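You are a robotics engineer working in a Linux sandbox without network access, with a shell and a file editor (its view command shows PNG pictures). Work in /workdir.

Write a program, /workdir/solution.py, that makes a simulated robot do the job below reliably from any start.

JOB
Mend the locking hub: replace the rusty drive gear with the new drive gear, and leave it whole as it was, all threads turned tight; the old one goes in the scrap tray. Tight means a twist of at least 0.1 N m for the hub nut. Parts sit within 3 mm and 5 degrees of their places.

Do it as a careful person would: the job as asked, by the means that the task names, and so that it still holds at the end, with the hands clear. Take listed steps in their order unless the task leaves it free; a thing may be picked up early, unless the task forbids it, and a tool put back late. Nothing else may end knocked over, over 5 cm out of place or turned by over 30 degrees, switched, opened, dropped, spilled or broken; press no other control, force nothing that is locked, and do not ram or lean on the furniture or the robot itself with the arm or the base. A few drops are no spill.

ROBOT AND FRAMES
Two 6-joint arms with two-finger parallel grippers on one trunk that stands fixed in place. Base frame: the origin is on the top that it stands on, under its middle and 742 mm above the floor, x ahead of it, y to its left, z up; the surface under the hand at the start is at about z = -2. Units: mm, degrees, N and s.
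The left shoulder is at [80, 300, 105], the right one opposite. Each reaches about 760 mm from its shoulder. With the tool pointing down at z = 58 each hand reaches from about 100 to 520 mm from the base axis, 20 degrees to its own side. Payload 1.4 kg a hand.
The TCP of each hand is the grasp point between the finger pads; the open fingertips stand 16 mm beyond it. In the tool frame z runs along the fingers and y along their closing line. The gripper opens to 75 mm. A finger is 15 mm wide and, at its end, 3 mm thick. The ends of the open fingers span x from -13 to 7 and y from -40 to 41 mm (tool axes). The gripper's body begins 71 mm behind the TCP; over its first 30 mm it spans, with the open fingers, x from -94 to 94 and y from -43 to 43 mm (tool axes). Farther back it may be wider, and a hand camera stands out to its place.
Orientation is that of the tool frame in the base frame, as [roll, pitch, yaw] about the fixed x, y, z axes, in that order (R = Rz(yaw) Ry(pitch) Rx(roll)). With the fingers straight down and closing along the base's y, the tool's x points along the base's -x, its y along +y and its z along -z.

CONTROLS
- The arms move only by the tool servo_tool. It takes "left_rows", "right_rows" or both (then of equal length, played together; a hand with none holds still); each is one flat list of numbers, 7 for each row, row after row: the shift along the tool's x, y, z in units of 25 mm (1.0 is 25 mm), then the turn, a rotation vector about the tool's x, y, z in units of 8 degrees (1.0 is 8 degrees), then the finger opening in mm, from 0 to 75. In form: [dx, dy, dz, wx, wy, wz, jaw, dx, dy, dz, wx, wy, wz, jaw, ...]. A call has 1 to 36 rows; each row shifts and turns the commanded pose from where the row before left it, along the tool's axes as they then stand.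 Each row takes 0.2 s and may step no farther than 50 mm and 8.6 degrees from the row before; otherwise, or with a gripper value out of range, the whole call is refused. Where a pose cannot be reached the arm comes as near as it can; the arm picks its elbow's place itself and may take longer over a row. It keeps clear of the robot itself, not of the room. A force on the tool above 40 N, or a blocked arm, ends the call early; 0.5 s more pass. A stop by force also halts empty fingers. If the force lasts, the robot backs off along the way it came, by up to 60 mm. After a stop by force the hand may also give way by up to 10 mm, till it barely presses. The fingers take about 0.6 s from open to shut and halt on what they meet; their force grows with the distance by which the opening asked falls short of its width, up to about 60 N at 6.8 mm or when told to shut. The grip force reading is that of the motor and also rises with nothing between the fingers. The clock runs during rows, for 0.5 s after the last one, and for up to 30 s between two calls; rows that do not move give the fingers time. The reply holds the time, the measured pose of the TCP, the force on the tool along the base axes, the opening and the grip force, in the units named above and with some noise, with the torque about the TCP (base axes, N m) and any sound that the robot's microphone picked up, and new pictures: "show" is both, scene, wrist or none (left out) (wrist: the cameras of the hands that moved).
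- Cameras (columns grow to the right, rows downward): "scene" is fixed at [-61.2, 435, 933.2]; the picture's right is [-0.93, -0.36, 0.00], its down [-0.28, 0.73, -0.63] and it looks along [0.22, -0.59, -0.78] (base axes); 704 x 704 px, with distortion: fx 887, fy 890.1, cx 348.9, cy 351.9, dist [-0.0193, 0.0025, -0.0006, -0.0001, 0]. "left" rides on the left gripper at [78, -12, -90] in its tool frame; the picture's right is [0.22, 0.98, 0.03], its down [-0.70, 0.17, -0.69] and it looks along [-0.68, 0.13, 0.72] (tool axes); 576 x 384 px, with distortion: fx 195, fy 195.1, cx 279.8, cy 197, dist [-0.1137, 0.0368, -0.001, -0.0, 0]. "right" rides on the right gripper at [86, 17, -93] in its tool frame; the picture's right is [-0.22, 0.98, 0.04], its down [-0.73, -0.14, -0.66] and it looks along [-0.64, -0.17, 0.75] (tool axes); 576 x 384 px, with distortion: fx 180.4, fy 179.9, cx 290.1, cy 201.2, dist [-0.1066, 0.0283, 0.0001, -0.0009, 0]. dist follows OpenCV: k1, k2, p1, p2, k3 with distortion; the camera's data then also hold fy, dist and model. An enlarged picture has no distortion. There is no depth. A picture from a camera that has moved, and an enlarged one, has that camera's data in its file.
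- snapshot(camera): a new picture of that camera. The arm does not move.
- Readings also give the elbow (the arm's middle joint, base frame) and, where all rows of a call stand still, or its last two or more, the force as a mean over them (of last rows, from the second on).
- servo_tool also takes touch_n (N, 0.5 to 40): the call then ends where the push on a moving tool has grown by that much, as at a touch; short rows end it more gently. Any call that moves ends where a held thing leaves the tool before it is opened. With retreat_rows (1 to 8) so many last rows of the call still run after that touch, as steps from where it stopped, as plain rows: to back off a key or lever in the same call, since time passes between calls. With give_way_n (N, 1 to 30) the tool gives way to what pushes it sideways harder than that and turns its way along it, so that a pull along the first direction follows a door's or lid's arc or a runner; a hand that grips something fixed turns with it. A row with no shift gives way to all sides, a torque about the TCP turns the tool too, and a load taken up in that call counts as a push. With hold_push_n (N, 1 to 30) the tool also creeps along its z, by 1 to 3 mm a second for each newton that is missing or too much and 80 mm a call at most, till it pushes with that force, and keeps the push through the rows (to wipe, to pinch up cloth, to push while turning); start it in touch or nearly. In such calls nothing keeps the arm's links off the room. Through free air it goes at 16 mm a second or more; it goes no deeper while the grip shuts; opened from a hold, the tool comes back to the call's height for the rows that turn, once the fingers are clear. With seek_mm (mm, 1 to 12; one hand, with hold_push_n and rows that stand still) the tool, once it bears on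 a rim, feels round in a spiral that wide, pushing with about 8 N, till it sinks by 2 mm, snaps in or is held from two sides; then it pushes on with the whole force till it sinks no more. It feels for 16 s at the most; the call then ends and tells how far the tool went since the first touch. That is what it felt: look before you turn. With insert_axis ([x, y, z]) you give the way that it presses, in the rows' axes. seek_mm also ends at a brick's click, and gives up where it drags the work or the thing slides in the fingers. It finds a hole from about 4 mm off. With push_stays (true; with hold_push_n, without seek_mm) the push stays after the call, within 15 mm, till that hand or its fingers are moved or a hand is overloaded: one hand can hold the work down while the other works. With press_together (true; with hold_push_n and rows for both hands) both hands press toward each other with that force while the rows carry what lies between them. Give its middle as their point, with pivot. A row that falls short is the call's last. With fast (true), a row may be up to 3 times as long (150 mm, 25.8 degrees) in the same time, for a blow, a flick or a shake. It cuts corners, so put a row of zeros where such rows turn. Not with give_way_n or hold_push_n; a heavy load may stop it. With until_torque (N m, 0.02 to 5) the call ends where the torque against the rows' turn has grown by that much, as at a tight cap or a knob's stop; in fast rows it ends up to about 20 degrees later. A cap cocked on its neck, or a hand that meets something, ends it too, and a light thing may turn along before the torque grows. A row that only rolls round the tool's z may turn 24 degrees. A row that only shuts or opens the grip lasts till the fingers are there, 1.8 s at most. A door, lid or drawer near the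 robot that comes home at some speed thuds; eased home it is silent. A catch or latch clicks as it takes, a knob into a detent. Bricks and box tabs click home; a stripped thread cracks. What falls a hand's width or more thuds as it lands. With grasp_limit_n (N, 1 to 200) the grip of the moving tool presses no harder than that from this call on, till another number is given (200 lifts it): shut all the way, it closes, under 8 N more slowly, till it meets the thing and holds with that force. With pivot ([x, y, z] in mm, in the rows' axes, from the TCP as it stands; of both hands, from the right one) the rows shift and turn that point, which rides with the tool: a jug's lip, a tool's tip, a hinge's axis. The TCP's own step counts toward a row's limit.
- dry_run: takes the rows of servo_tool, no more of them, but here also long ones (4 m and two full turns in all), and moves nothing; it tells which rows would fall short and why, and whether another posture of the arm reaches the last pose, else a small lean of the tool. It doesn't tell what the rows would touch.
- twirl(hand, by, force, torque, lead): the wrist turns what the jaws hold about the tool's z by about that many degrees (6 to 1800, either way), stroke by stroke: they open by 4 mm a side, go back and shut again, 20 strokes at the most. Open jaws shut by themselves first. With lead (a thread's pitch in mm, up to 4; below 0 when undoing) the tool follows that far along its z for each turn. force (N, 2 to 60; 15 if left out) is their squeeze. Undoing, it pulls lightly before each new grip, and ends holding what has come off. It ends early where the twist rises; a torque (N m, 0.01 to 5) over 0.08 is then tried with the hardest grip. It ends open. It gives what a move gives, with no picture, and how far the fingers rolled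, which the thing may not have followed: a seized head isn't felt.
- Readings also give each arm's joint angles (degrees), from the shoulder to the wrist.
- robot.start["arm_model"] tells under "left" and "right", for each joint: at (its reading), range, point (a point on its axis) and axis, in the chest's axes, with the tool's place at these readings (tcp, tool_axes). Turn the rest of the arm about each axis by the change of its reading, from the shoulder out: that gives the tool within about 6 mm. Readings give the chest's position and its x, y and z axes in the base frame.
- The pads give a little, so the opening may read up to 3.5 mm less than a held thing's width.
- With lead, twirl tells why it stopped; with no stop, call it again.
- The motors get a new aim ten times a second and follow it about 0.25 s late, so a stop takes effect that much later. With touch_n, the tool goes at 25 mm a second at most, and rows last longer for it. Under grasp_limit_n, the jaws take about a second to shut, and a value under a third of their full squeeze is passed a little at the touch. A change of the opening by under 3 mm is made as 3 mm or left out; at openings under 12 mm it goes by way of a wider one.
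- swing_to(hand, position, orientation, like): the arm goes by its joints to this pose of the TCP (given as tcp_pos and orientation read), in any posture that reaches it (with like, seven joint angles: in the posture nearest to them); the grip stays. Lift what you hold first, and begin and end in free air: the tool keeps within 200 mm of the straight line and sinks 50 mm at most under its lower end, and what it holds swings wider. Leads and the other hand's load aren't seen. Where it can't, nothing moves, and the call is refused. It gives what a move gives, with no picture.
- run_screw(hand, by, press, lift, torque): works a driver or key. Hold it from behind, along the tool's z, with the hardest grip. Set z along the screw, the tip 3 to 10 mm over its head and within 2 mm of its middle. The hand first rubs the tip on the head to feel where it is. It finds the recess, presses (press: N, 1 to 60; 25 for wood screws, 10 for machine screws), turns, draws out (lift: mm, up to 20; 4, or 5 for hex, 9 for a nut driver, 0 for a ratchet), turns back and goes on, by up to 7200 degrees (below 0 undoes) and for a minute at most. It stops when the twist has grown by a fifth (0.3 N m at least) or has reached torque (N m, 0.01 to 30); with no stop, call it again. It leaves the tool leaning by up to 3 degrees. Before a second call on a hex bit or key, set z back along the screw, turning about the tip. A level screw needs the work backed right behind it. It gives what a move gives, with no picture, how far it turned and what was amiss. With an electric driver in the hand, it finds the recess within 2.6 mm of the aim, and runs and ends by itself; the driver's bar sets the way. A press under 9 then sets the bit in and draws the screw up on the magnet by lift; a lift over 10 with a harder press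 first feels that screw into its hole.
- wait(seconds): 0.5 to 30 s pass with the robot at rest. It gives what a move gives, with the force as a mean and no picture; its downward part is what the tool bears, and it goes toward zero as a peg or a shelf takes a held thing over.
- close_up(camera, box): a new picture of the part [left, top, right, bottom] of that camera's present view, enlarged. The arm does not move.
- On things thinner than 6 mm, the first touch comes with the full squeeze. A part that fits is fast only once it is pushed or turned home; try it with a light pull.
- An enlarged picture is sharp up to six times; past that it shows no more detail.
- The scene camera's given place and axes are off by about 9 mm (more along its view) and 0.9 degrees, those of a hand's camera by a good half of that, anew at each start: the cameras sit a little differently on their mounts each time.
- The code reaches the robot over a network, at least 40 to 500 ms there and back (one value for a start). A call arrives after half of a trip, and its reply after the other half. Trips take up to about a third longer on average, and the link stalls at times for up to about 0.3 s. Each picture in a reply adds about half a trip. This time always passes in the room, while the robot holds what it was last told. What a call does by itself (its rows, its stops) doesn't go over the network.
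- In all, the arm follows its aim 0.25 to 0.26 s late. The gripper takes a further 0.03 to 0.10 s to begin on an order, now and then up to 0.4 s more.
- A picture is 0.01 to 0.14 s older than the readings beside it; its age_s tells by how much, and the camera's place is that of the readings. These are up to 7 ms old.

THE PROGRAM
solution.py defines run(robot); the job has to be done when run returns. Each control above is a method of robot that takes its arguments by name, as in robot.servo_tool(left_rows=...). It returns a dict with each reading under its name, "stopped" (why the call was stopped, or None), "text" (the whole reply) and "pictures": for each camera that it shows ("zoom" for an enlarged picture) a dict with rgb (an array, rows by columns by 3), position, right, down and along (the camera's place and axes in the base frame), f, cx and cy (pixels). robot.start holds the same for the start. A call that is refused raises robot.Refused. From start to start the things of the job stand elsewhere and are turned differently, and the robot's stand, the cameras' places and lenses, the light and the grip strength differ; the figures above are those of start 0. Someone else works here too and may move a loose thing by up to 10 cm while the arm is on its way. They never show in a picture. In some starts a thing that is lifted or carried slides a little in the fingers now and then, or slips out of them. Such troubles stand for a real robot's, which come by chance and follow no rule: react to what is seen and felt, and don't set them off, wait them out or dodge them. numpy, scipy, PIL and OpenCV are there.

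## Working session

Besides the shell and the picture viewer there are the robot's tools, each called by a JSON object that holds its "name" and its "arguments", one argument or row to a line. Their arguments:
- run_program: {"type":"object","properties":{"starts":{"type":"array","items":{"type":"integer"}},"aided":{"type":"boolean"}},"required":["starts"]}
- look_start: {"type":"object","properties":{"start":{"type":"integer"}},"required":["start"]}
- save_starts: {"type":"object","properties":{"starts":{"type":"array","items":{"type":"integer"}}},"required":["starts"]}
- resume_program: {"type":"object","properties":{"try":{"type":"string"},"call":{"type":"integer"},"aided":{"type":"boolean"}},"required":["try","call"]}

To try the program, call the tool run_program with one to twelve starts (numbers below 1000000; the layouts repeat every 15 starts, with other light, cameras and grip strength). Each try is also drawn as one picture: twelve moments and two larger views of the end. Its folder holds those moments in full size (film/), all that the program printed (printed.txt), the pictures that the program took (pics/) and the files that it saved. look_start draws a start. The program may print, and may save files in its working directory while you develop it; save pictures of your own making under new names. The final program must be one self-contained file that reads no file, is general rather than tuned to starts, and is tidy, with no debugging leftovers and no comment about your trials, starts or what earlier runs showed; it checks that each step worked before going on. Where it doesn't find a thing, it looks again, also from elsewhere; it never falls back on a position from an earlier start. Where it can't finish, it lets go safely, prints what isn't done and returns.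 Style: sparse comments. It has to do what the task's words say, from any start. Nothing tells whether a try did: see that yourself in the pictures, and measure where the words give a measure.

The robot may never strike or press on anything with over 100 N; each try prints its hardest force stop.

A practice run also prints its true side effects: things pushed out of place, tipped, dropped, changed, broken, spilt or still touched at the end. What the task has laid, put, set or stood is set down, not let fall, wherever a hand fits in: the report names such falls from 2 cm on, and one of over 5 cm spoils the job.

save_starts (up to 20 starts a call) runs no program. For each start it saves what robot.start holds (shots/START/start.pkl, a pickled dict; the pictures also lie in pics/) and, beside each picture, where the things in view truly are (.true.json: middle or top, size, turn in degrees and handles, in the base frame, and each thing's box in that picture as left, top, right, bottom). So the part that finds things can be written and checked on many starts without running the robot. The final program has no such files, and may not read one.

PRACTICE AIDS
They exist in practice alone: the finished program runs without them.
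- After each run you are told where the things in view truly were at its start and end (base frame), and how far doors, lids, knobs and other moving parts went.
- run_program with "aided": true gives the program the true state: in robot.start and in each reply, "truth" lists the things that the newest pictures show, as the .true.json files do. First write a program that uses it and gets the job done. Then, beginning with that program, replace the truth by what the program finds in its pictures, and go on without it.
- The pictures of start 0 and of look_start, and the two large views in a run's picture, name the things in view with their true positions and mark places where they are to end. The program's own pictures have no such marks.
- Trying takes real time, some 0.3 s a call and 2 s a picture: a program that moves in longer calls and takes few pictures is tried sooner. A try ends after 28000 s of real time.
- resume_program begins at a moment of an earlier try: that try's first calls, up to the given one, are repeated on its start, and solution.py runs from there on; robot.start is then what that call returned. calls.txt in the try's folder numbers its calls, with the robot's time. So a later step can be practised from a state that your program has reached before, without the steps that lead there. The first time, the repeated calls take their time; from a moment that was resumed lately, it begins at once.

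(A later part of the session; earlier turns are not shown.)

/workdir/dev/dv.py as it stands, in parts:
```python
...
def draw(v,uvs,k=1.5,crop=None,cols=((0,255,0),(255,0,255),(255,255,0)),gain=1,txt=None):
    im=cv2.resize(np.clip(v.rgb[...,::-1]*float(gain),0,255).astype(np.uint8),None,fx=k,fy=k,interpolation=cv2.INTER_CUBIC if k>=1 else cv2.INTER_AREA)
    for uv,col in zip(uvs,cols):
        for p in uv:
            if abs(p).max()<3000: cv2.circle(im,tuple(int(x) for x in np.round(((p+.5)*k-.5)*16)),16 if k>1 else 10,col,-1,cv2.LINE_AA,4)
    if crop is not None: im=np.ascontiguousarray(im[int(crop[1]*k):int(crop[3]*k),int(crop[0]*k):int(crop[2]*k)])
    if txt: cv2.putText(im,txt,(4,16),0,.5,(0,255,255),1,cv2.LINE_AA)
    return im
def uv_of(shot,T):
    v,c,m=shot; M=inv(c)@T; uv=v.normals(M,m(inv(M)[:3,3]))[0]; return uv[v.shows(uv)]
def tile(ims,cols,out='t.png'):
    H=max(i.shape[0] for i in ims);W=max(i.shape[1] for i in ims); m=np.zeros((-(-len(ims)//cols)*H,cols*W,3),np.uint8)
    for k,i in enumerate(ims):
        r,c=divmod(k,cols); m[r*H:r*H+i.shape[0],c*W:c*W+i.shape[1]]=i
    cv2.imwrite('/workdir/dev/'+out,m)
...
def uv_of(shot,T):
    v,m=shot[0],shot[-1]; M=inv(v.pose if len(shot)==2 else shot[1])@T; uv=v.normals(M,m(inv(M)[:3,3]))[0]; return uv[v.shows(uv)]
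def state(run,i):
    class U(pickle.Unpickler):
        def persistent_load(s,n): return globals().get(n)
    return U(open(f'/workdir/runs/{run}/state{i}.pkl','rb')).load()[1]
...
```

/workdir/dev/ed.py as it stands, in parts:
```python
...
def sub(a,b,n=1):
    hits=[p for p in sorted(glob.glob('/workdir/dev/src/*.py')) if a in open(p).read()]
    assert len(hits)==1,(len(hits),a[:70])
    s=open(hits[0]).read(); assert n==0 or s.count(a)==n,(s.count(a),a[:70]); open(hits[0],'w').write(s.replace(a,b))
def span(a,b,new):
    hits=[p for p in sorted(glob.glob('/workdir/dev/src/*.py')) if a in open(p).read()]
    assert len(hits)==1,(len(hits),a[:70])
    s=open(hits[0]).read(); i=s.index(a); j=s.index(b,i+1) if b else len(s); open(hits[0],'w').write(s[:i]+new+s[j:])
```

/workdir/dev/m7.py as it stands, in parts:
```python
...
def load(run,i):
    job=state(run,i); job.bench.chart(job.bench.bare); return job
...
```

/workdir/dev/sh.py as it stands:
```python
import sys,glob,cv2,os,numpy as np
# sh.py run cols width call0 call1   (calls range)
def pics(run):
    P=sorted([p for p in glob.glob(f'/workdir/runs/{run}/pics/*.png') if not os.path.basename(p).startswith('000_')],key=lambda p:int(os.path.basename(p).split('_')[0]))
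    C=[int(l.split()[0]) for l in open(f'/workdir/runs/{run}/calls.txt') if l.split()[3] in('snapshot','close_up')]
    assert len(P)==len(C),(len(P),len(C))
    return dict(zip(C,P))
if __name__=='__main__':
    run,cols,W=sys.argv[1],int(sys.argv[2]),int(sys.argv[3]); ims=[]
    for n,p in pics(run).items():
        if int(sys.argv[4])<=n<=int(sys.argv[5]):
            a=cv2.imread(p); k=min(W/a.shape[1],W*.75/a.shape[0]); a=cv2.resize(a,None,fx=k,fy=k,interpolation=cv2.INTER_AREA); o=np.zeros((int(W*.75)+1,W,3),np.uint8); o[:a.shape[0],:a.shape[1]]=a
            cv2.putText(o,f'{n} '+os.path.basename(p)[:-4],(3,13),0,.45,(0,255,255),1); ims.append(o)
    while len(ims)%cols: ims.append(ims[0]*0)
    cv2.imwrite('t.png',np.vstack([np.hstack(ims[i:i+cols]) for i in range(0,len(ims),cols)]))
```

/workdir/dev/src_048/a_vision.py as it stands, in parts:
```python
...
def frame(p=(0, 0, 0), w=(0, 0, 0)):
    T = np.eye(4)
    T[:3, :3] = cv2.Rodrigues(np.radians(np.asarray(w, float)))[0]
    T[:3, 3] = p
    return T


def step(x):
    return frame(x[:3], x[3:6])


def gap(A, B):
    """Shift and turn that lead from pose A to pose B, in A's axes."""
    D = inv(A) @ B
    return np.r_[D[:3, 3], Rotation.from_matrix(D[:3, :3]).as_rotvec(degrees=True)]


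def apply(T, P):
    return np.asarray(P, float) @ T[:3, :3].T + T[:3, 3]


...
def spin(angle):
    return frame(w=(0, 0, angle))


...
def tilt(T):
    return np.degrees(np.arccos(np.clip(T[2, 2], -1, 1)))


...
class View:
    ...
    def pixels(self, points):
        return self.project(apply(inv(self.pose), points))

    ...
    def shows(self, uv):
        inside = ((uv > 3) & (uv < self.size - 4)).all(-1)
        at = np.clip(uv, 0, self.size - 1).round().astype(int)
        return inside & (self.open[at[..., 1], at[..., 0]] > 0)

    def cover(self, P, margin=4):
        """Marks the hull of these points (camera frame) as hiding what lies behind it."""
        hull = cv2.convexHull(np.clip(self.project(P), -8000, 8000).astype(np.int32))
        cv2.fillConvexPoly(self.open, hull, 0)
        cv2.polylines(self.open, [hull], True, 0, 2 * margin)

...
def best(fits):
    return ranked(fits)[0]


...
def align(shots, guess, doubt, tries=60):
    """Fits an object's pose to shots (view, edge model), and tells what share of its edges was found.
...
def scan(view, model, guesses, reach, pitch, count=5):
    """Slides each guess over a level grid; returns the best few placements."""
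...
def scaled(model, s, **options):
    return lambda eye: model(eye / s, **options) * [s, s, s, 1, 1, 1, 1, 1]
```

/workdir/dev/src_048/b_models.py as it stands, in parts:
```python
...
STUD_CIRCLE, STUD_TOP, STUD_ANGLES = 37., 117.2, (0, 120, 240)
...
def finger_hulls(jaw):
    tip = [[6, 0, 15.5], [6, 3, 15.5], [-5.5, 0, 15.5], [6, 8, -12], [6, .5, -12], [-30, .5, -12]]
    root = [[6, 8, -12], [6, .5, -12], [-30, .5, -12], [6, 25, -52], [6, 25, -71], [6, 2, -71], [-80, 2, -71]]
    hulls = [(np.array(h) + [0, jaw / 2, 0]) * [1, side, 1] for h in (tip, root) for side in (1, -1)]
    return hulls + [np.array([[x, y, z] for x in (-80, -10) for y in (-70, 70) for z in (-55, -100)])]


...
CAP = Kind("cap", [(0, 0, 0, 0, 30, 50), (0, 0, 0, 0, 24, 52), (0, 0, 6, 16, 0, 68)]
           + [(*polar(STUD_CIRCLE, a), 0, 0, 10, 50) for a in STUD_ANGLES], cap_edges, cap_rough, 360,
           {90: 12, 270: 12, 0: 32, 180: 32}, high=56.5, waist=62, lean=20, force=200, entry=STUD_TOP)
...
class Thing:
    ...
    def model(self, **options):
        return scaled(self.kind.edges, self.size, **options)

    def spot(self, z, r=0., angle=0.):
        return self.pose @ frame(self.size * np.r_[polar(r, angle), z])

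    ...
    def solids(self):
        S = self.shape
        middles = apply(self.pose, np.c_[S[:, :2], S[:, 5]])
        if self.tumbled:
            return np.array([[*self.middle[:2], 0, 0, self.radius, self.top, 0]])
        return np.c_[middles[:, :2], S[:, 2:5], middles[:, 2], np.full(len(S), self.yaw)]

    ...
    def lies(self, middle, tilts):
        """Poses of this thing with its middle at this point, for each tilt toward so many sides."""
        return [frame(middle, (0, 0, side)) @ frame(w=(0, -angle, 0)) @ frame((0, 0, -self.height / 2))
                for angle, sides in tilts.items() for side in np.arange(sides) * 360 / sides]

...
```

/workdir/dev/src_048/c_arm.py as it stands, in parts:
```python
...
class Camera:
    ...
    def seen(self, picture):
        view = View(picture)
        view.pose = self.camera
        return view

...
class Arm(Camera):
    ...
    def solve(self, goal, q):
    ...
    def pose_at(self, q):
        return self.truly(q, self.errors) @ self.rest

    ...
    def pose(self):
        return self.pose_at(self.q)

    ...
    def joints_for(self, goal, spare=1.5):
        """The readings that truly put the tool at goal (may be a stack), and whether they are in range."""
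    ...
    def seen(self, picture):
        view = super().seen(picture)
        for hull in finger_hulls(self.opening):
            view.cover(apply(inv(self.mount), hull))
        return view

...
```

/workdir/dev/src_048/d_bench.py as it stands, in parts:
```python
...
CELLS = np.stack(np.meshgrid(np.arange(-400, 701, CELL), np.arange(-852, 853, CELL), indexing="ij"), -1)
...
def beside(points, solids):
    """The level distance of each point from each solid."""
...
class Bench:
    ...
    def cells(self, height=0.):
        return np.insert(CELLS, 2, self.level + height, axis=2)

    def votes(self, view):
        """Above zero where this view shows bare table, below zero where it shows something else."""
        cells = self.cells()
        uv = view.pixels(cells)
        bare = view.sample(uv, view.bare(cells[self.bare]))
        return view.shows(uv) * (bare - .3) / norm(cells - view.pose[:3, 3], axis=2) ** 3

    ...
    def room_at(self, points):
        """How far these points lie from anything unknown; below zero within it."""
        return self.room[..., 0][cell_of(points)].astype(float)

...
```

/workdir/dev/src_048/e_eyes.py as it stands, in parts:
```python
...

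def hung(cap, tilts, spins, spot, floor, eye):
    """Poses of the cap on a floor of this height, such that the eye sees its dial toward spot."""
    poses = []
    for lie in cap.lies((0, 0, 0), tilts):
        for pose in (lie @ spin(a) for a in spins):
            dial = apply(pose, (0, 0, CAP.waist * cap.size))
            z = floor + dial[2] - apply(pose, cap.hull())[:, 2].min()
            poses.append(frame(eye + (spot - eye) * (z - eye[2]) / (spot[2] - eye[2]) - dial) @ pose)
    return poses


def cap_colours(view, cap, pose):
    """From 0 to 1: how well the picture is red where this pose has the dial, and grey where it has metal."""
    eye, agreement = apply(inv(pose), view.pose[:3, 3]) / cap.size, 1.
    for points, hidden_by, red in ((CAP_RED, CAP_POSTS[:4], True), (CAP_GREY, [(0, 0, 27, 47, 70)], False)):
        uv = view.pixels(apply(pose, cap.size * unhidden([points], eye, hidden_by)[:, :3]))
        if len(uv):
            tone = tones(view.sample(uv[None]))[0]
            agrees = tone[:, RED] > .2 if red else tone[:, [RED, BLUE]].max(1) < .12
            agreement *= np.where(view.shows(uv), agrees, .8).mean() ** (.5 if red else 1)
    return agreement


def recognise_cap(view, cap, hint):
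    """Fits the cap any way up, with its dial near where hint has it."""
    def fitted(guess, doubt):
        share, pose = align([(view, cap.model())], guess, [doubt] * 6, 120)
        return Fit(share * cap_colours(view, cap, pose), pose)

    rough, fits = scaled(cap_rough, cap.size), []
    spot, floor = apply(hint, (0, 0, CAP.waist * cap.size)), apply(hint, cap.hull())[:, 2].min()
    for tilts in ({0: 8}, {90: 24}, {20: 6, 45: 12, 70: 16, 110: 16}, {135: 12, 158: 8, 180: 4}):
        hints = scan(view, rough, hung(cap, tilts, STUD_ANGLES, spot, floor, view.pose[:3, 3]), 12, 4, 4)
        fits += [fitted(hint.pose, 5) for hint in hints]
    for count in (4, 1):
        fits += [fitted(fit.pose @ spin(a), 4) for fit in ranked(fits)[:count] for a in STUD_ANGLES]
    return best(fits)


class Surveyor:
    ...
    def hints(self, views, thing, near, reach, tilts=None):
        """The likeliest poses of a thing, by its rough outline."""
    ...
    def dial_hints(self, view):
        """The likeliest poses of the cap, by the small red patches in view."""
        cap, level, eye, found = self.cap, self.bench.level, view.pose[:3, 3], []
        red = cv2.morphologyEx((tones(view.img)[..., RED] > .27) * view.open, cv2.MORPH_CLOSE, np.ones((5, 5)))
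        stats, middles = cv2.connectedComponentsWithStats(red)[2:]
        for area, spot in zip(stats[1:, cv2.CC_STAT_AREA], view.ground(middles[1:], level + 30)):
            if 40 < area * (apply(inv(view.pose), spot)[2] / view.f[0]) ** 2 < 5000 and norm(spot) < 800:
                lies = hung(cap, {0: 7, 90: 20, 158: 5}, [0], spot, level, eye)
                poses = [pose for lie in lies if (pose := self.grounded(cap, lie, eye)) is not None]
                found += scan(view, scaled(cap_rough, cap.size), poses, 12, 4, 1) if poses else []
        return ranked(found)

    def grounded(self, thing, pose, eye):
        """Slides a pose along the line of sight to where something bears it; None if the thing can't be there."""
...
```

View /workdir/dev/t.png

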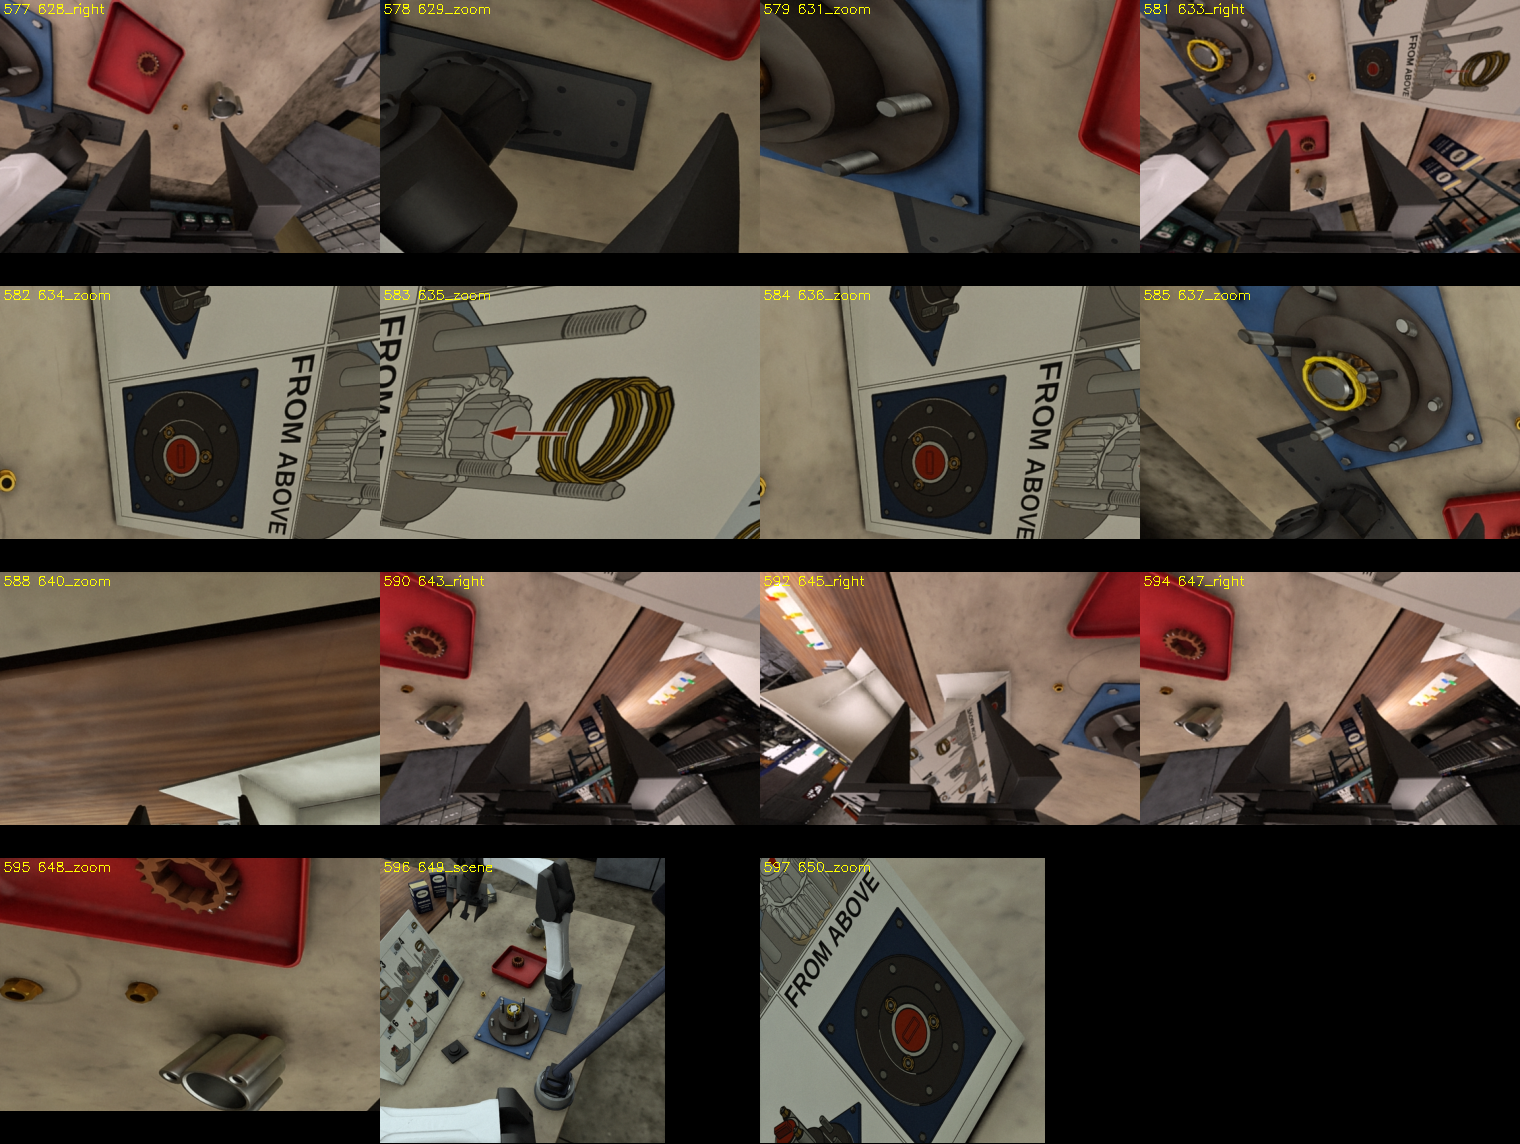

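```bash
cd /workdir/dev; cat > rl.py <<'E'
from dv import *
from sh import pics
def loader(run,job):
    P=pics(run); R={}
    def view(n):
        p=P[n]; d=json.load(open(p[:-4]+'.json')); d['rgb']=cv2.imread(p)[...,::-1]
        v=View(d); pos=v.told[:3,3]
        if norm(pos-job.scene.lens.told[:3,3])<5: v.pose=job.scene.mount@inv(job.scene.lens.told)@v.told; v.who='scene'; return v
        side=[os.path.basename(P[m]).split('_')[1][:-4] for m in P if m<=n and 'zoom' not in P[m] and 'scene' not in P[m]][-1]
        arm=[a for a in job.arms if a.side==side][0]
        m0=inv(arm.tool)@arm.lens.told; read=v.told@inv(m0)
        q0=arm.joints_for(read)[0]; q=arm.solve(read,q0)[0]
        v.pose=arm.pose_at(q)@arm.mount; v.who=side
        for hull in finger_hulls(75): v.cover(apply(inv(arm.mount),hull))
        return v
    return P,view
E
cat > c14.py <<'E'
from rl import *
job=state('050_start4005',10); P,view=loader('049_start4005',job); cap=job.cap; cap.lost=True
print(cap.size,job.bench.level,cap.at)
v=view(565); hint=frame((232,-608,job.bench.level))
t=time.time(); f=recognise_cap(v,cap,hint); print(time.time()-t,f.share,tilt(f.pose),apply(f.pose,(0,0,34)))
rough=scaled(cap_rough,cap.size)
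H=scan(v,rough,[l@spin(a) for l in cap.lies((232,-608,27),{203:12}) for a in STUD_ANGLES],20,4,6)
g=best(align([(v,cap.model())],h.pose,[5]*6,120) for h in H); print(g.share,cap_colours(v,cap,g.pose),tilt(g.pose),apply(g.pose,(0,0,34)),[h.share for h in H],apply(g.pose,cap.hull())[:,2].min(),g.pose)
np.save('cap4005.npy',g.pose)
ims=[draw(v,[uv_of((v,cap.model()),f.pose)],1),draw(v,[uv_of((v,cap.model()),g.pose)],1)]
w=view(581)
for n,h in zip((582,583),job.dial_hints(w)):
    v=view(n); f=recognise_cap(v,cap,h.pose); print(n,h.share,f.share,tilt(f.pose),apply(f.pose,(0,0,34)),job.bench.room_at(apply(f.pose,(0,0,34)))); ims.append(draw(v,[uv_of((v,cap.model()),f.pose)],1))
for n,h in zip((584,585),job.hints([w],cap,(100,0),900,{90:16})):
    v=view(n); f=recognise_cap(v,cap,h.pose); print(n,h.share,f.share,tilt(f.pose),apply(f.pose,(0,0,34)),job.bench.room_at(apply(f.pose,(0,0,34)))); ims.append(draw(v,[uv_of((v,cap.model()),f.pose)],1))
tile(ims,2)
E
python3 c14.py
```

```text
0.9536889249656304 2.7110696897878857 [ 221.25 -573.68    6.31]
2.1952195167541504 0.2691560351027502 162.33912287577527 [ 235.92 -609.93   35.17]
0.35614300743515165 1.0 154.5855251953469 [ 243.62 -610.06   27.12] [np.float64(0.26725218352234814), np.float64(0.26720875340273964), np.float64(0.2651924137182696), np.float64(0.2602045727689214), np.float64(0.24926474866818954), np.float64(0.23499719557594614)] -7.646510961029804 [[   0.32   -0.85    0.43  229.06]
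 [  -0.93   -0.36   -0.03 -609.21]
 [   0.18   -0.39   -0.9    57.83]
 [   0.      0.      0.      1.  ]]
582 0.26625289639029953 0.32498174558104803 86.3008247654657 [ 452.34 -238.5    34.46] -40.78125
583 0.16934113027937028 0.4273889317266697 177.86317836750044 [ 661.87 -311.35   37.03] -33.59375
584 0.31724910977529375 0.2954280159295599 86.34003966118641 [ 453.02 -238.66   32.69] -40.78125
585 0.21743402904377265 0.22765862986913046 154.60934331813948 [ 103.81 -277.96   48.32] 164.0
```

View /workdir/dev/t.png

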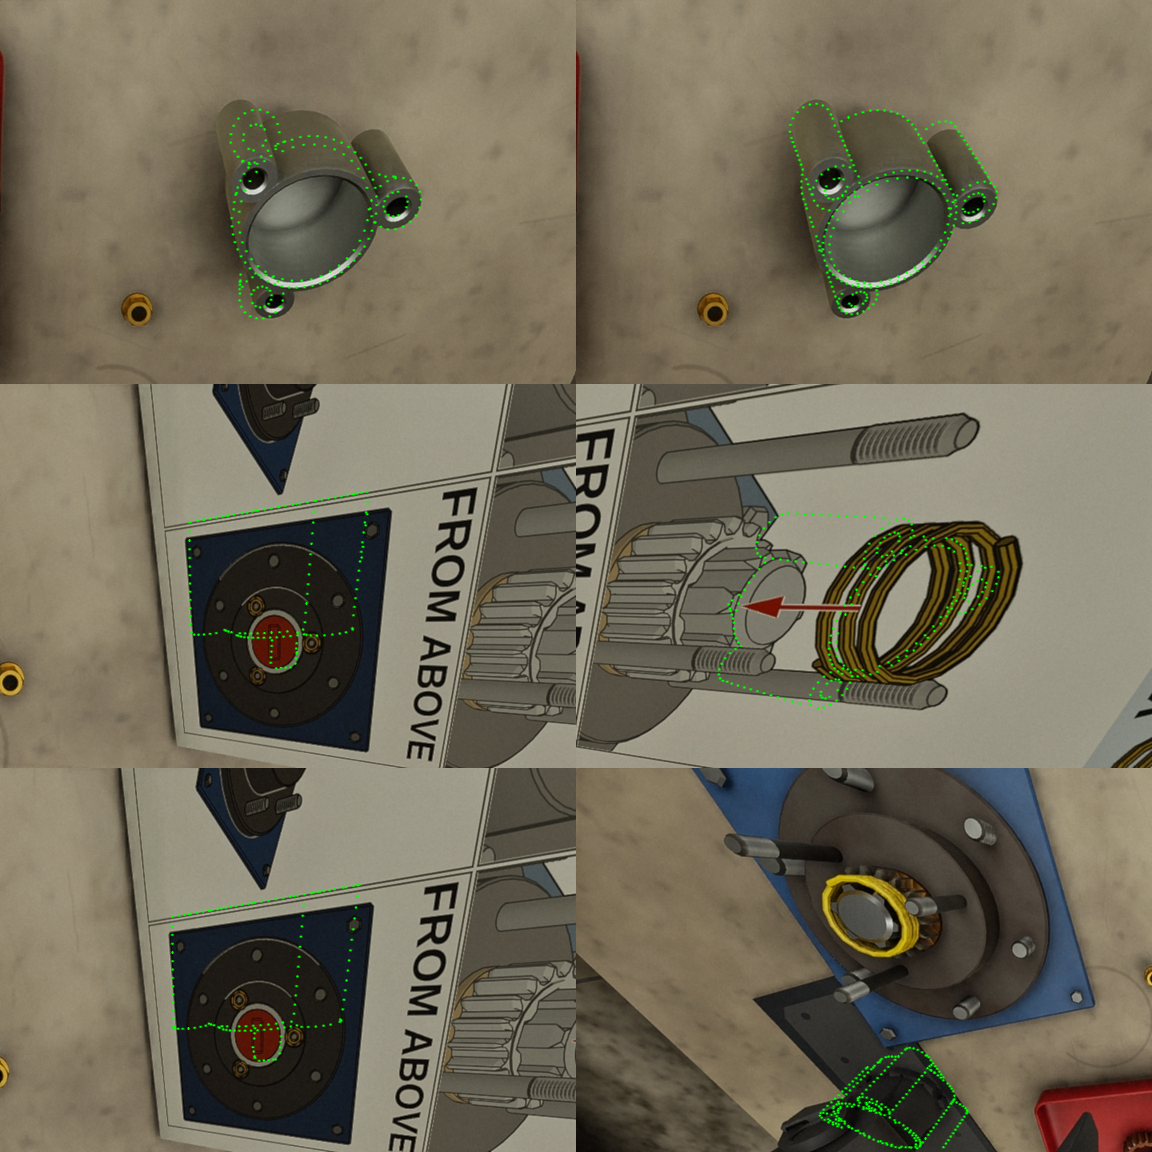

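```bash
cd /workdir/dev; cat > c15.py <<'E'
from rl import *
job=state('050_start4005',10); P,view=loader('049_start4005',job); cap=job.cap; cap.lost=True
T=np.load('cap4005.npy'); mid=apply(T,(0,0,34)); Z=[];Wd=[]; seen=[]
for n in P:
    if n<554: continue
    v=view(n); uv=v.pixels(mid[None])
    if v.shows(uv)[0]:
        key=(v.pose[:3,3],v.pose[:3,2],'zoom' in P[n])
        if not key[2] and any(norm(key[0]-k[0])<8 and norm(key[1]-k[1])<.05 and key[2]==k[2] for k in seen): continue
        seen.append(key); (Z if key[2] else Wd).append(n)
print(Z,Wd)
ims=[]
for n in Z[:12]:
    v=view(n); f=align([(v,cap.model())],T,[5]*6,200); print(n,v.who,f.share,gap(T,f.pose)); ims.append(draw(v,[uv_of((v,cap.model()),f.pose)],500/v.size[0],txt=str(n))[:340])
tile(ims,3)
E
python3 c15.py
```

```text
[565, 595, 624, 706, 731, 771, 788, 813, 853, 870, 895, 935, 953, 978, 1015] [554, 556, 559, 562, 566, 577, 581, 590, 622, 629, 666, 686]
565 right 0.4946536733419059 [-3.33 -6.99 -7.38 -4.34  3.64  2.19]
595 right 0.6141223531663239 [ 0.87 -8.18 -7.24 -3.5   4.49  2.57]
624 right 0.6290657842750246 [ 0.37 -9.96 -6.45 -3.59  3.68  2.34]
706 right 0.5918064897522562 [ 1.06 -8.43 -6.62 -3.17  4.51  2.49]
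731 right 0.5429444030931644 [-0.72 -9.91 -5.03 -3.5   3.    2.14]
771 left 0.5717824606269001 [ -5.31 -11.47   6.85  -2.34   1.68   2.41]
788 right 0.5095664342678489 [ 1.98 -8.15 -5.47 -0.51  2.25  2.3 ]
813 right 0.5198158273800875 [-1.08 -9.67 -5.46 -2.78  2.56  2.31]
853 left 0.5631706565543086 [ -7.23 -11.59   6.55  -1.98   1.08   2.41]
870 right 0.5957009631472745 [  0.87 -10.31  -6.69  -3.59   3.86   2.26]
895 right 0.5469829256133197 [-0.52 -9.72 -5.3  -3.53  3.03  2.27]
935 left 0.5657834965398701 [ -6.59 -12.99   6.26  -1.97   1.13   1.92]
```

View /workdir/dev/t.png

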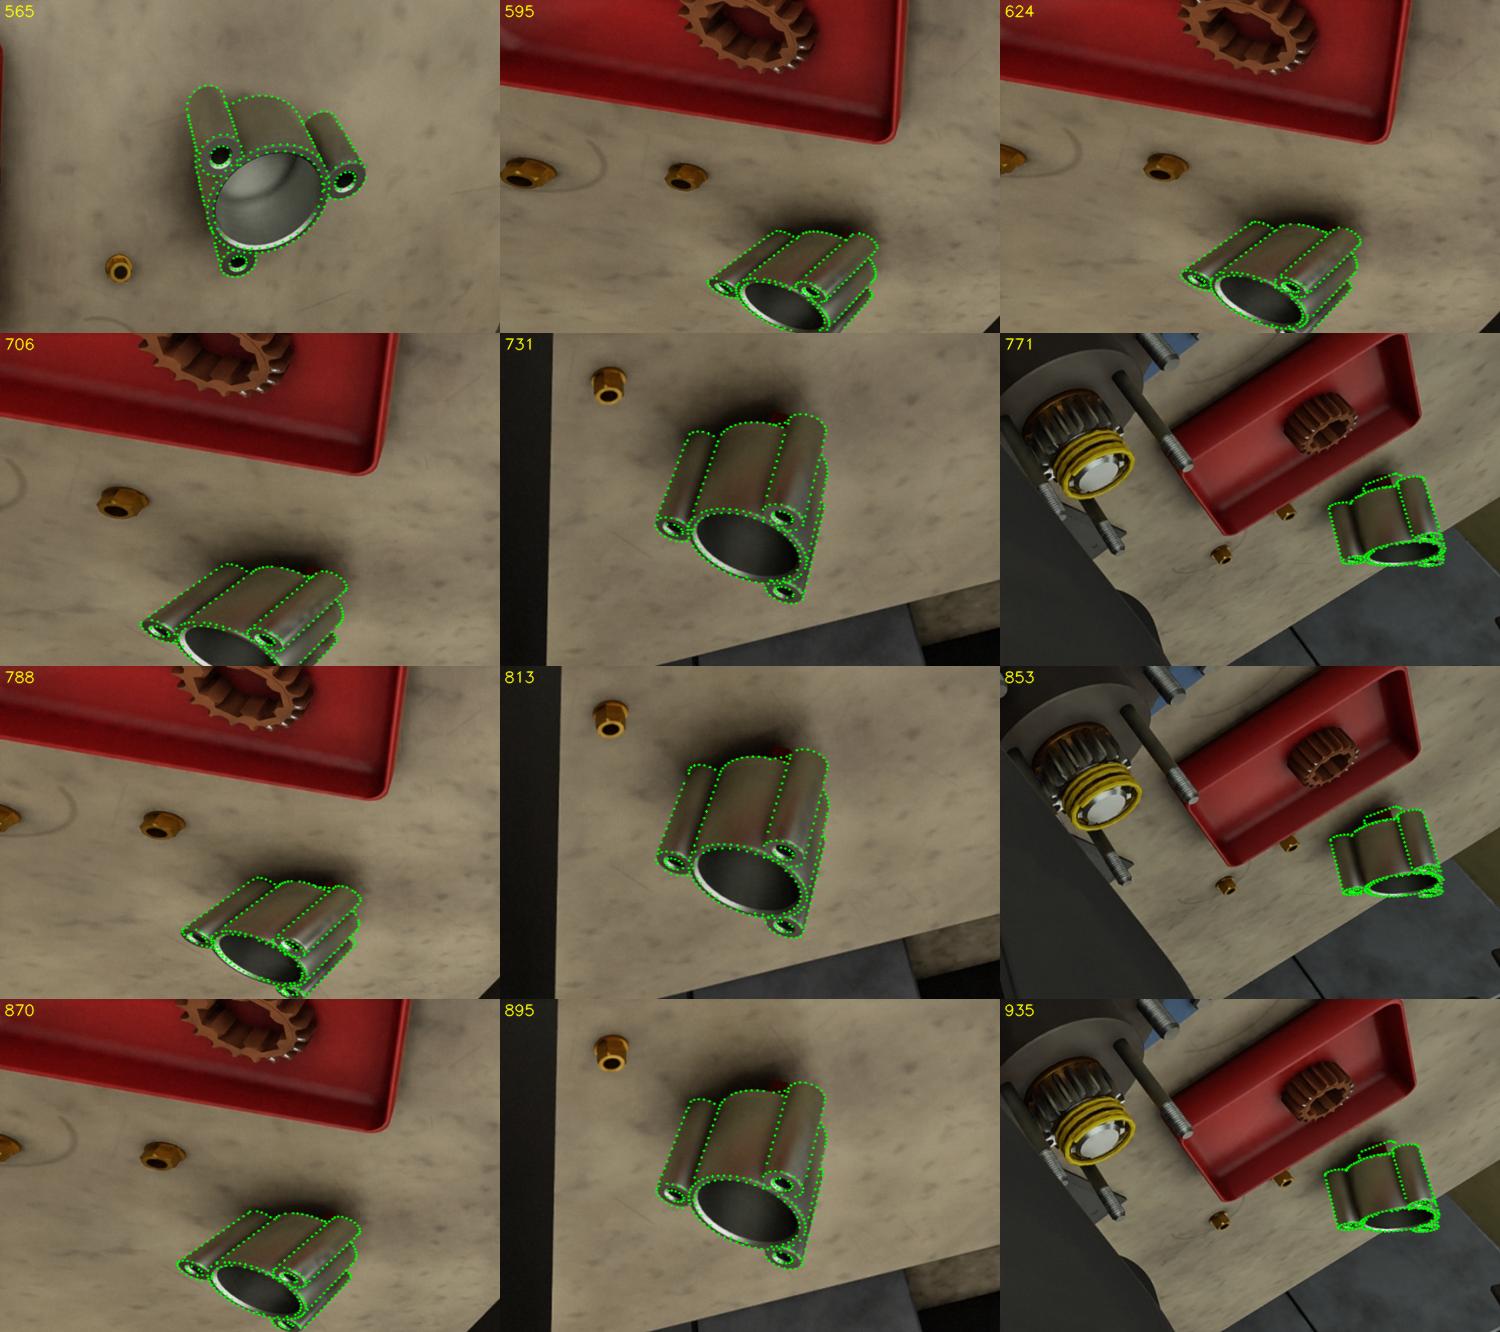

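```bash
cd /workdir/dev; cat > c16.py <<'E'
from rl import *
job=state('050_start4005',10); P,view=loader('049_start4005',job); cap=job.cap; cap.lost=True; bench=job.bench
job.nuts[2].pose[:2,3]=(184,-540); print([n.at for n in job.nuts])
mid=np.array([234,-608,28.]); ims=[]
for n in [554, 556, 559, 562, 566, 577, 581, 590, 622, 629, 666, 686]:
    v=view(n); t=time.time()
    H=job.hints([v],cap,np.array([240,-520.]),220,{90:12,203:9})[:4]
    print(n,v.who,round(time.time()-t,1),[(round(h.share,2),round(norm(apply(h.pose,(0,0,34))-mid))) for h in H])
    new=(bench.votes(v)<0)&bench.bare&np.array([beside(r,bench.solids()).min(-1)>14 for r in CELLS])
    d=cv2.distanceTransform(new.astype(np.uint8),cv2.DIST_L2,5)*4
    im=draw(v,[v.pixels(bench.cells()[d>12])],480/v.size[0],txt=str(n))[:320]; ims.append(im)
tile(ims,3)
E
python3 c16.py
```

```text
[array([ 127.69, -537.97,    6.72]), array([ 320.08, -250.9 ,    1.32]), array([ 184.  , -540.  ,    7.45])]
554 right 4.6 [(np.float64(0.28), 152), (np.float64(0.26), 17), (np.float64(0.16), 130), (np.float64(0.15), 271)]
556 right 4.6 [(np.float64(0.2), 15), (np.float64(0.12), 155), (np.float64(0.12), 256), (np.float64(0.1), 186)]
559 right 7.0 [(np.float64(0.21), 255), (np.float64(0.2), 182), (np.float64(0.19), 97), (np.float64(0.18), 156)]
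562 right 7.3 [(np.float64(0.21), 225), (np.float64(0.2), 14), (np.float64(0.18), 279), (np.float64(0.18), 227)]
566 scene 9.2 [(np.float64(0.28), 245), (np.float64(0.24), 382), (np.float64(0.22), 506), (np.float64(0.22), 149)]
577 right 6.4 [(np.float64(0.23), 124), (np.float64(0.23), 258), (np.float64(0.2), 173), (np.float64(0.19), 14)]
581 right 8.5 [(np.float64(0.25), 20), (np.float64(0.23), 431), (np.float64(0.22), 394), (np.float64(0.21), 233)]
590 right 4.6 [(np.float64(0.2), 17), (np.float64(0.19), 215), (np.float64(0.19), 216), (np.float64(0.19), 80)]
622 right 4.8 [(np.float64(0.22), 15), (np.float64(0.2), 214), (np.float64(0.19), 221), (np.float64(0.17), 103)]
629 right 8.2 [(np.float64(0.22), 401), (np.float64(0.21), 215), (np.float64(0.21), 16), (np.float64(0.21), 473)]
666 right 8.1 [(np.float64(0.27), 13), (np.float64(0.2), 417), (np.float64(0.19), 209), (np.float64(0.19), 164)]
686 left 7.7 [(np.float64(0.32), 294), (np.float64(0.31), 205), (np.float64(0.2), 458), (np.float64(0.18), 109)]
```

View /workdir/dev/t.png

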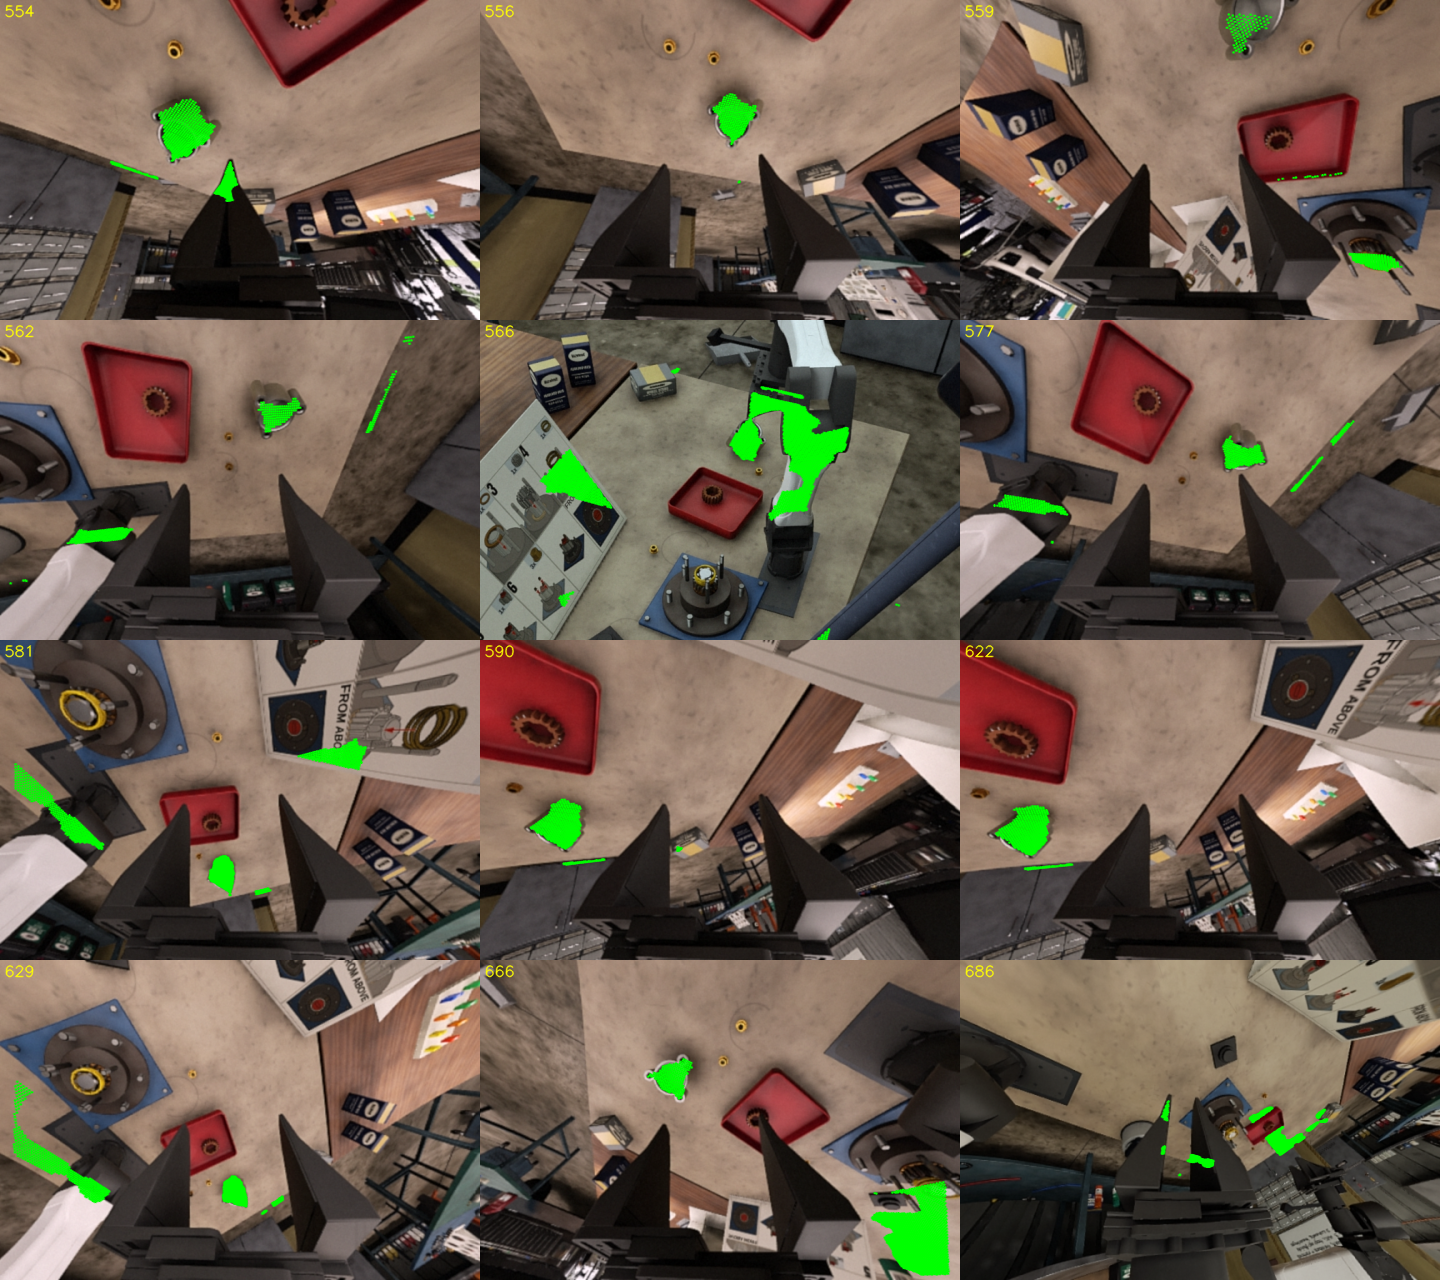

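```bash
cd /workdir/dev; diff -r src src_048 && echo same; cat rel
```

```text
same
#!/usr/bin/env python3
import glob,re,ast,sys
src=''.join(open(p).read() for p in sorted(glob.glob('/workdir/dev/src/*.py')))
src=''.join(l for l in src.splitlines(True) if not re.match(r'\s+(log|keep)\(',l))
ast.parse(src)
out=sys.argv[1] if len(sys.argv)>1 else '/workdir/solution.py'
open(out,'w').write(src)
print(out,src.count('\n'),'lines; longest',max(map(len,src.splitlines())),[w for w in ('truth','traceback','pickle','open(','SPY') if w in src])
```

```bash
cd /workdir/dev; cat > e1.py <<'E'
from ed import *
span('def hung(','def cap_colours','''def hung(cap, tilts, spins, high, spot, floor, eye):
    """Poses of the cap on a floor of this height, such that the eye sees its axis, so high up, toward spot."""
    poses = []
    for lie in cap.lies((0, 0, 0), tilts):
        for pose in (lie @ spin(a) for a in spins):
            point = apply(pose, (0, 0, high * cap.size))
            z = floor + point[2] - apply(pose, cap.hull())[:, 2].min()
            poses.append(frame(eye + (spot - eye) * (z - eye[2]) / (spot[2] - eye[2]) - point) @ pose)
    return poses


''')
sub('''    """Fits the cap any way up, with its dial near where hint has it."""''','''    """Fits the cap any way up, with its dial or its middle near where hint has it."""''')
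span('    rough, fits = scaled(cap_rough, cap.size), []','    for count in (4, 1):','''    rough, floor, eye, fits = scaled(cap_rough, cap.size), apply(hint, cap.hull())[:, 2].min(), view.pose[:3, 3], []
    for tilts in ({0: 8}, {90: 24}, {20: 6, 45: 12, 70: 16, 110: 16}, {135: 12, 158: 8, 180: 4}, {205: 18}):
        poses = [pose for high in (CAP.waist, 28)
                 for pose in hung(cap, tilts, STUD_ANGLES, high, apply(hint, (0, 0, high * cap.size)), floor, eye)]
        fits += [fitted(rough_fit.pose, 5) for rough_fit in scan(view, rough, poses, 12, 4, 4)]
''')
sub('hung(cap, {0: 7, 90: 20, 158: 5}, [0], spot, level, eye)','hung(cap, {0: 7, 90: 20, 150: 5, 205: 7}, [0], CAP.waist, spot, level, eye)')
E
cat ed.py; python3 e1.py; sed -n 20,70p src/e_eyes.py
cat > c17.py <<'E'
from rl import *
job=state('050_start4005',10); P,view=loader('049_start4005',job); cap=job.cap; cap.lost=True; bench=job.bench
T=np.load('cap4005.npy')@step([0,-9,-6,-3.5,3.7,2.3]); rg=np.random.default_rng(1)
for n in [565, 595, 731, 771, 788, 813]:
    v=view(n); R=align([(v,cap.model())],T,[5]*6,200).pose
    for k in range(4):
        L=cap.lies(apply(R,(0,0,34))+np.r_[rg.normal(0,7,2),0],{90:12,205:12}); h=L[rg.integers(24)]
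        h=job.grounded(cap,h,v.pose[:3,3]); t=time.time(); f=recognise_cap(v,cap,h)
        print(n,round(tilt(h)),round(time.time()-t,1),round(f.share,2),gap(R,f.pose).round())
E
python3 c17.py
```

```text
import glob
def sub(a,b,n=1):
    hits=[p for p in sorted(glob.glob('/workdir/dev/src/*.py')) if a in open(p).read()]
    assert len(hits)==1,(len(hits),a[:70])
    s=open(hits[0]).read(); assert n==0 or s.count(a)==n,(s.count(a),a[:70]); open(hits[0],'w').write(s.replace(a,b))
def span(a,b,new):
    hits=[p for p in sorted(glob.glob('/workdir/dev/src/*.py')) if a in open(p).read()]
    assert len(hits)==1,(len(hits),a[:70])
    s=open(hits[0]).read(); i=s.index(a); j=s.index(b,i+1) if b else len(s); open(hits[0],'w').write(s[:i]+new+s[j:])
            spins = [rough.pose @ spin(a) for a in range(0, thing.kind.period, 5)]
            fit = best([rough, refined(spins, 2, 1, 3, [2, 2, 2, wobble, wobble, 3])])
            fits.append(Fit(fit.share + bonus, fit.pose))
    share, pose = best(fits)
    return Fit(share, pose @ upended if tilt(pose) > 95 and thing.kind not in (NUT, CAP) else pose)


def hung(cap, tilts, spins, high, spot, floor, eye):
    """Poses of the cap on a floor of this height, such that the eye sees its axis, so high up, toward spot."""
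    poses = []
    for lie in cap.lies((0, 0, 0), tilts):
        for pose in (lie @ spin(a) for a in spins):
            point = apply(pose, (0, 0, high * cap.size))
            z = floor + point[2] - apply(pose, cap.hull())[:, 2].min()
            poses.append(frame(eye + (spot - eye) * (z - eye[2]) / (spot[2] - eye[2]) - point) @ pose)
    return poses


def cap_colours(view, cap, pose):
    """From 0 to 1: how well the picture is red where this pose has the dial, and grey where it has metal."""
    eye, agreement = apply(inv(pose), view.pose[:3, 3]) / cap.size, 1.
    for points, hidden_by, red in ((CAP_RED, CAP_POSTS[:4], True), (CAP_GREY, [(0, 0, 27, 47, 70)], False)):
        uv = view.pixels(apply(pose, cap.size * unhidden([points], eye, hidden_by)[:, :3]))
        if len(uv):
            tone = tones(view.sample(uv[None]))[0]
            agrees = tone[:, RED] > .2 if red else tone[:, [RED, BLUE]].max(1) < .12
            agreement *= np.where(view.shows(uv), agrees, .8).mean() ** (.5 if red else 1)
    return agreement


def recognise_cap(view, cap, hint):
    """Fits the cap any way up, with its dial or its middle near where hint has it."""
    def fitted(guess, doubt):
        share, pose = align([(view, cap.model())], guess, [doubt] * 6, 120)
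        return Fit(share * cap_colours(view, cap, pose), pose)

    rough, floor, eye, fits = scaled(cap_rough, cap.size), apply(hint, cap.hull())[:, 2].min(), view.pose[:3, 3], []
    for tilts in ({0: 8}, {90: 24}, {20: 6, 45: 12, 70: 16, 110: 16}, {135: 12, 158: 8, 180: 4}, {205: 18}):
        poses = [pose for high in (CAP.waist, 28)
                 for pose in hung(cap, tilts, STUD_ANGLES, high, apply(hint, (0, 0, high * cap.size)), floor, eye)]
        fits += [fitted(rough_fit.pose, 5) for rough_fit in scan(view, rough, poses, 12, 4, 4)]
    for count in (4, 1):
        fits += [fitted(fit.pose @ spin(a), 4) for fit in ranked(fits)[:count] for a in STUD_ANGLES]
    return best(fits)


class Surveyor:
    """Finds the hub, learns from it where the hands truly are, and keeps track of the loose things."""

    SEEN = .3

565 90 3.7 0.51 [  -0.   -0.   -0.   -0.    0. -120.]
565 90 3.9 0.51 [  -0.   -0.   -0.   -0.    0. -120.]
565 90 3.8 0.51 [  -0.   -0.   -0.   -0.    0. -120.]
565 90 3.8 0.5 [  -0.   -0.   -0.   -0.    0. -120.]
595 155 3.8 0.62 [ 0.  0.  0.  0. -0.  0.]
595 90 3.9 0.62 [-0. -0. -0. -0. -0. -0.]
595 90 4.0 0.62 [0. 0. 0. 0. 0. 0.]
595 90 4.1 0.62 [-0.  0.  0.  0.  0.  0.]
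731 90 4.2 0.49 [  -0.   -0.   -0.    0.   -0. -120.]
731 90 4.1 0.48 [  -0.   -0.   -0.    0.   -0. -120.]
731 155 4.0 0.49 [  -0.   -0.   -0.    0.   -0. -120.]
731 90 4.1 0.48 [  -0.   -0.   -0.    0.   -0. -120.]
771 90 3.7 0.23 [-163.  -65.  -27.  -67.   28. -113.]
771 155 3.5 0.25 [-168.  -85.  -28.   33.   88.  115.]
771 155 3.4 0.26 [-168.  -85.  -27.   33.   88.  115.]
771 90 3.5 0.26 [-154.  -78.  -20.   33.   89.  115.]
788 155 3.5 0.61 [-0.  0.  0.  0.  1.  0.]
788 90 3.6 0.62 [-0.  0.  0.  0.  0.  0.]
788 90 3.6 0.61 [ 0.  0.  0. -0.  0.  0.]
788 90 3.6 0.62 [ 0. -0. -0. -0. -0.  0.]
813 155 3.7 0.47 [  -0.   -0.   -0.   -0.    0. -120.]
813 155 3.6 0.48 [  -0.   -0.   -0.    0.    0. -120.]
813 155 3.6 0.48 [-0.  0.  0.  0.  0. -0.]
813 155 3.6 0.48 [   0.    0.    0.   -0.    0. -120.]
```

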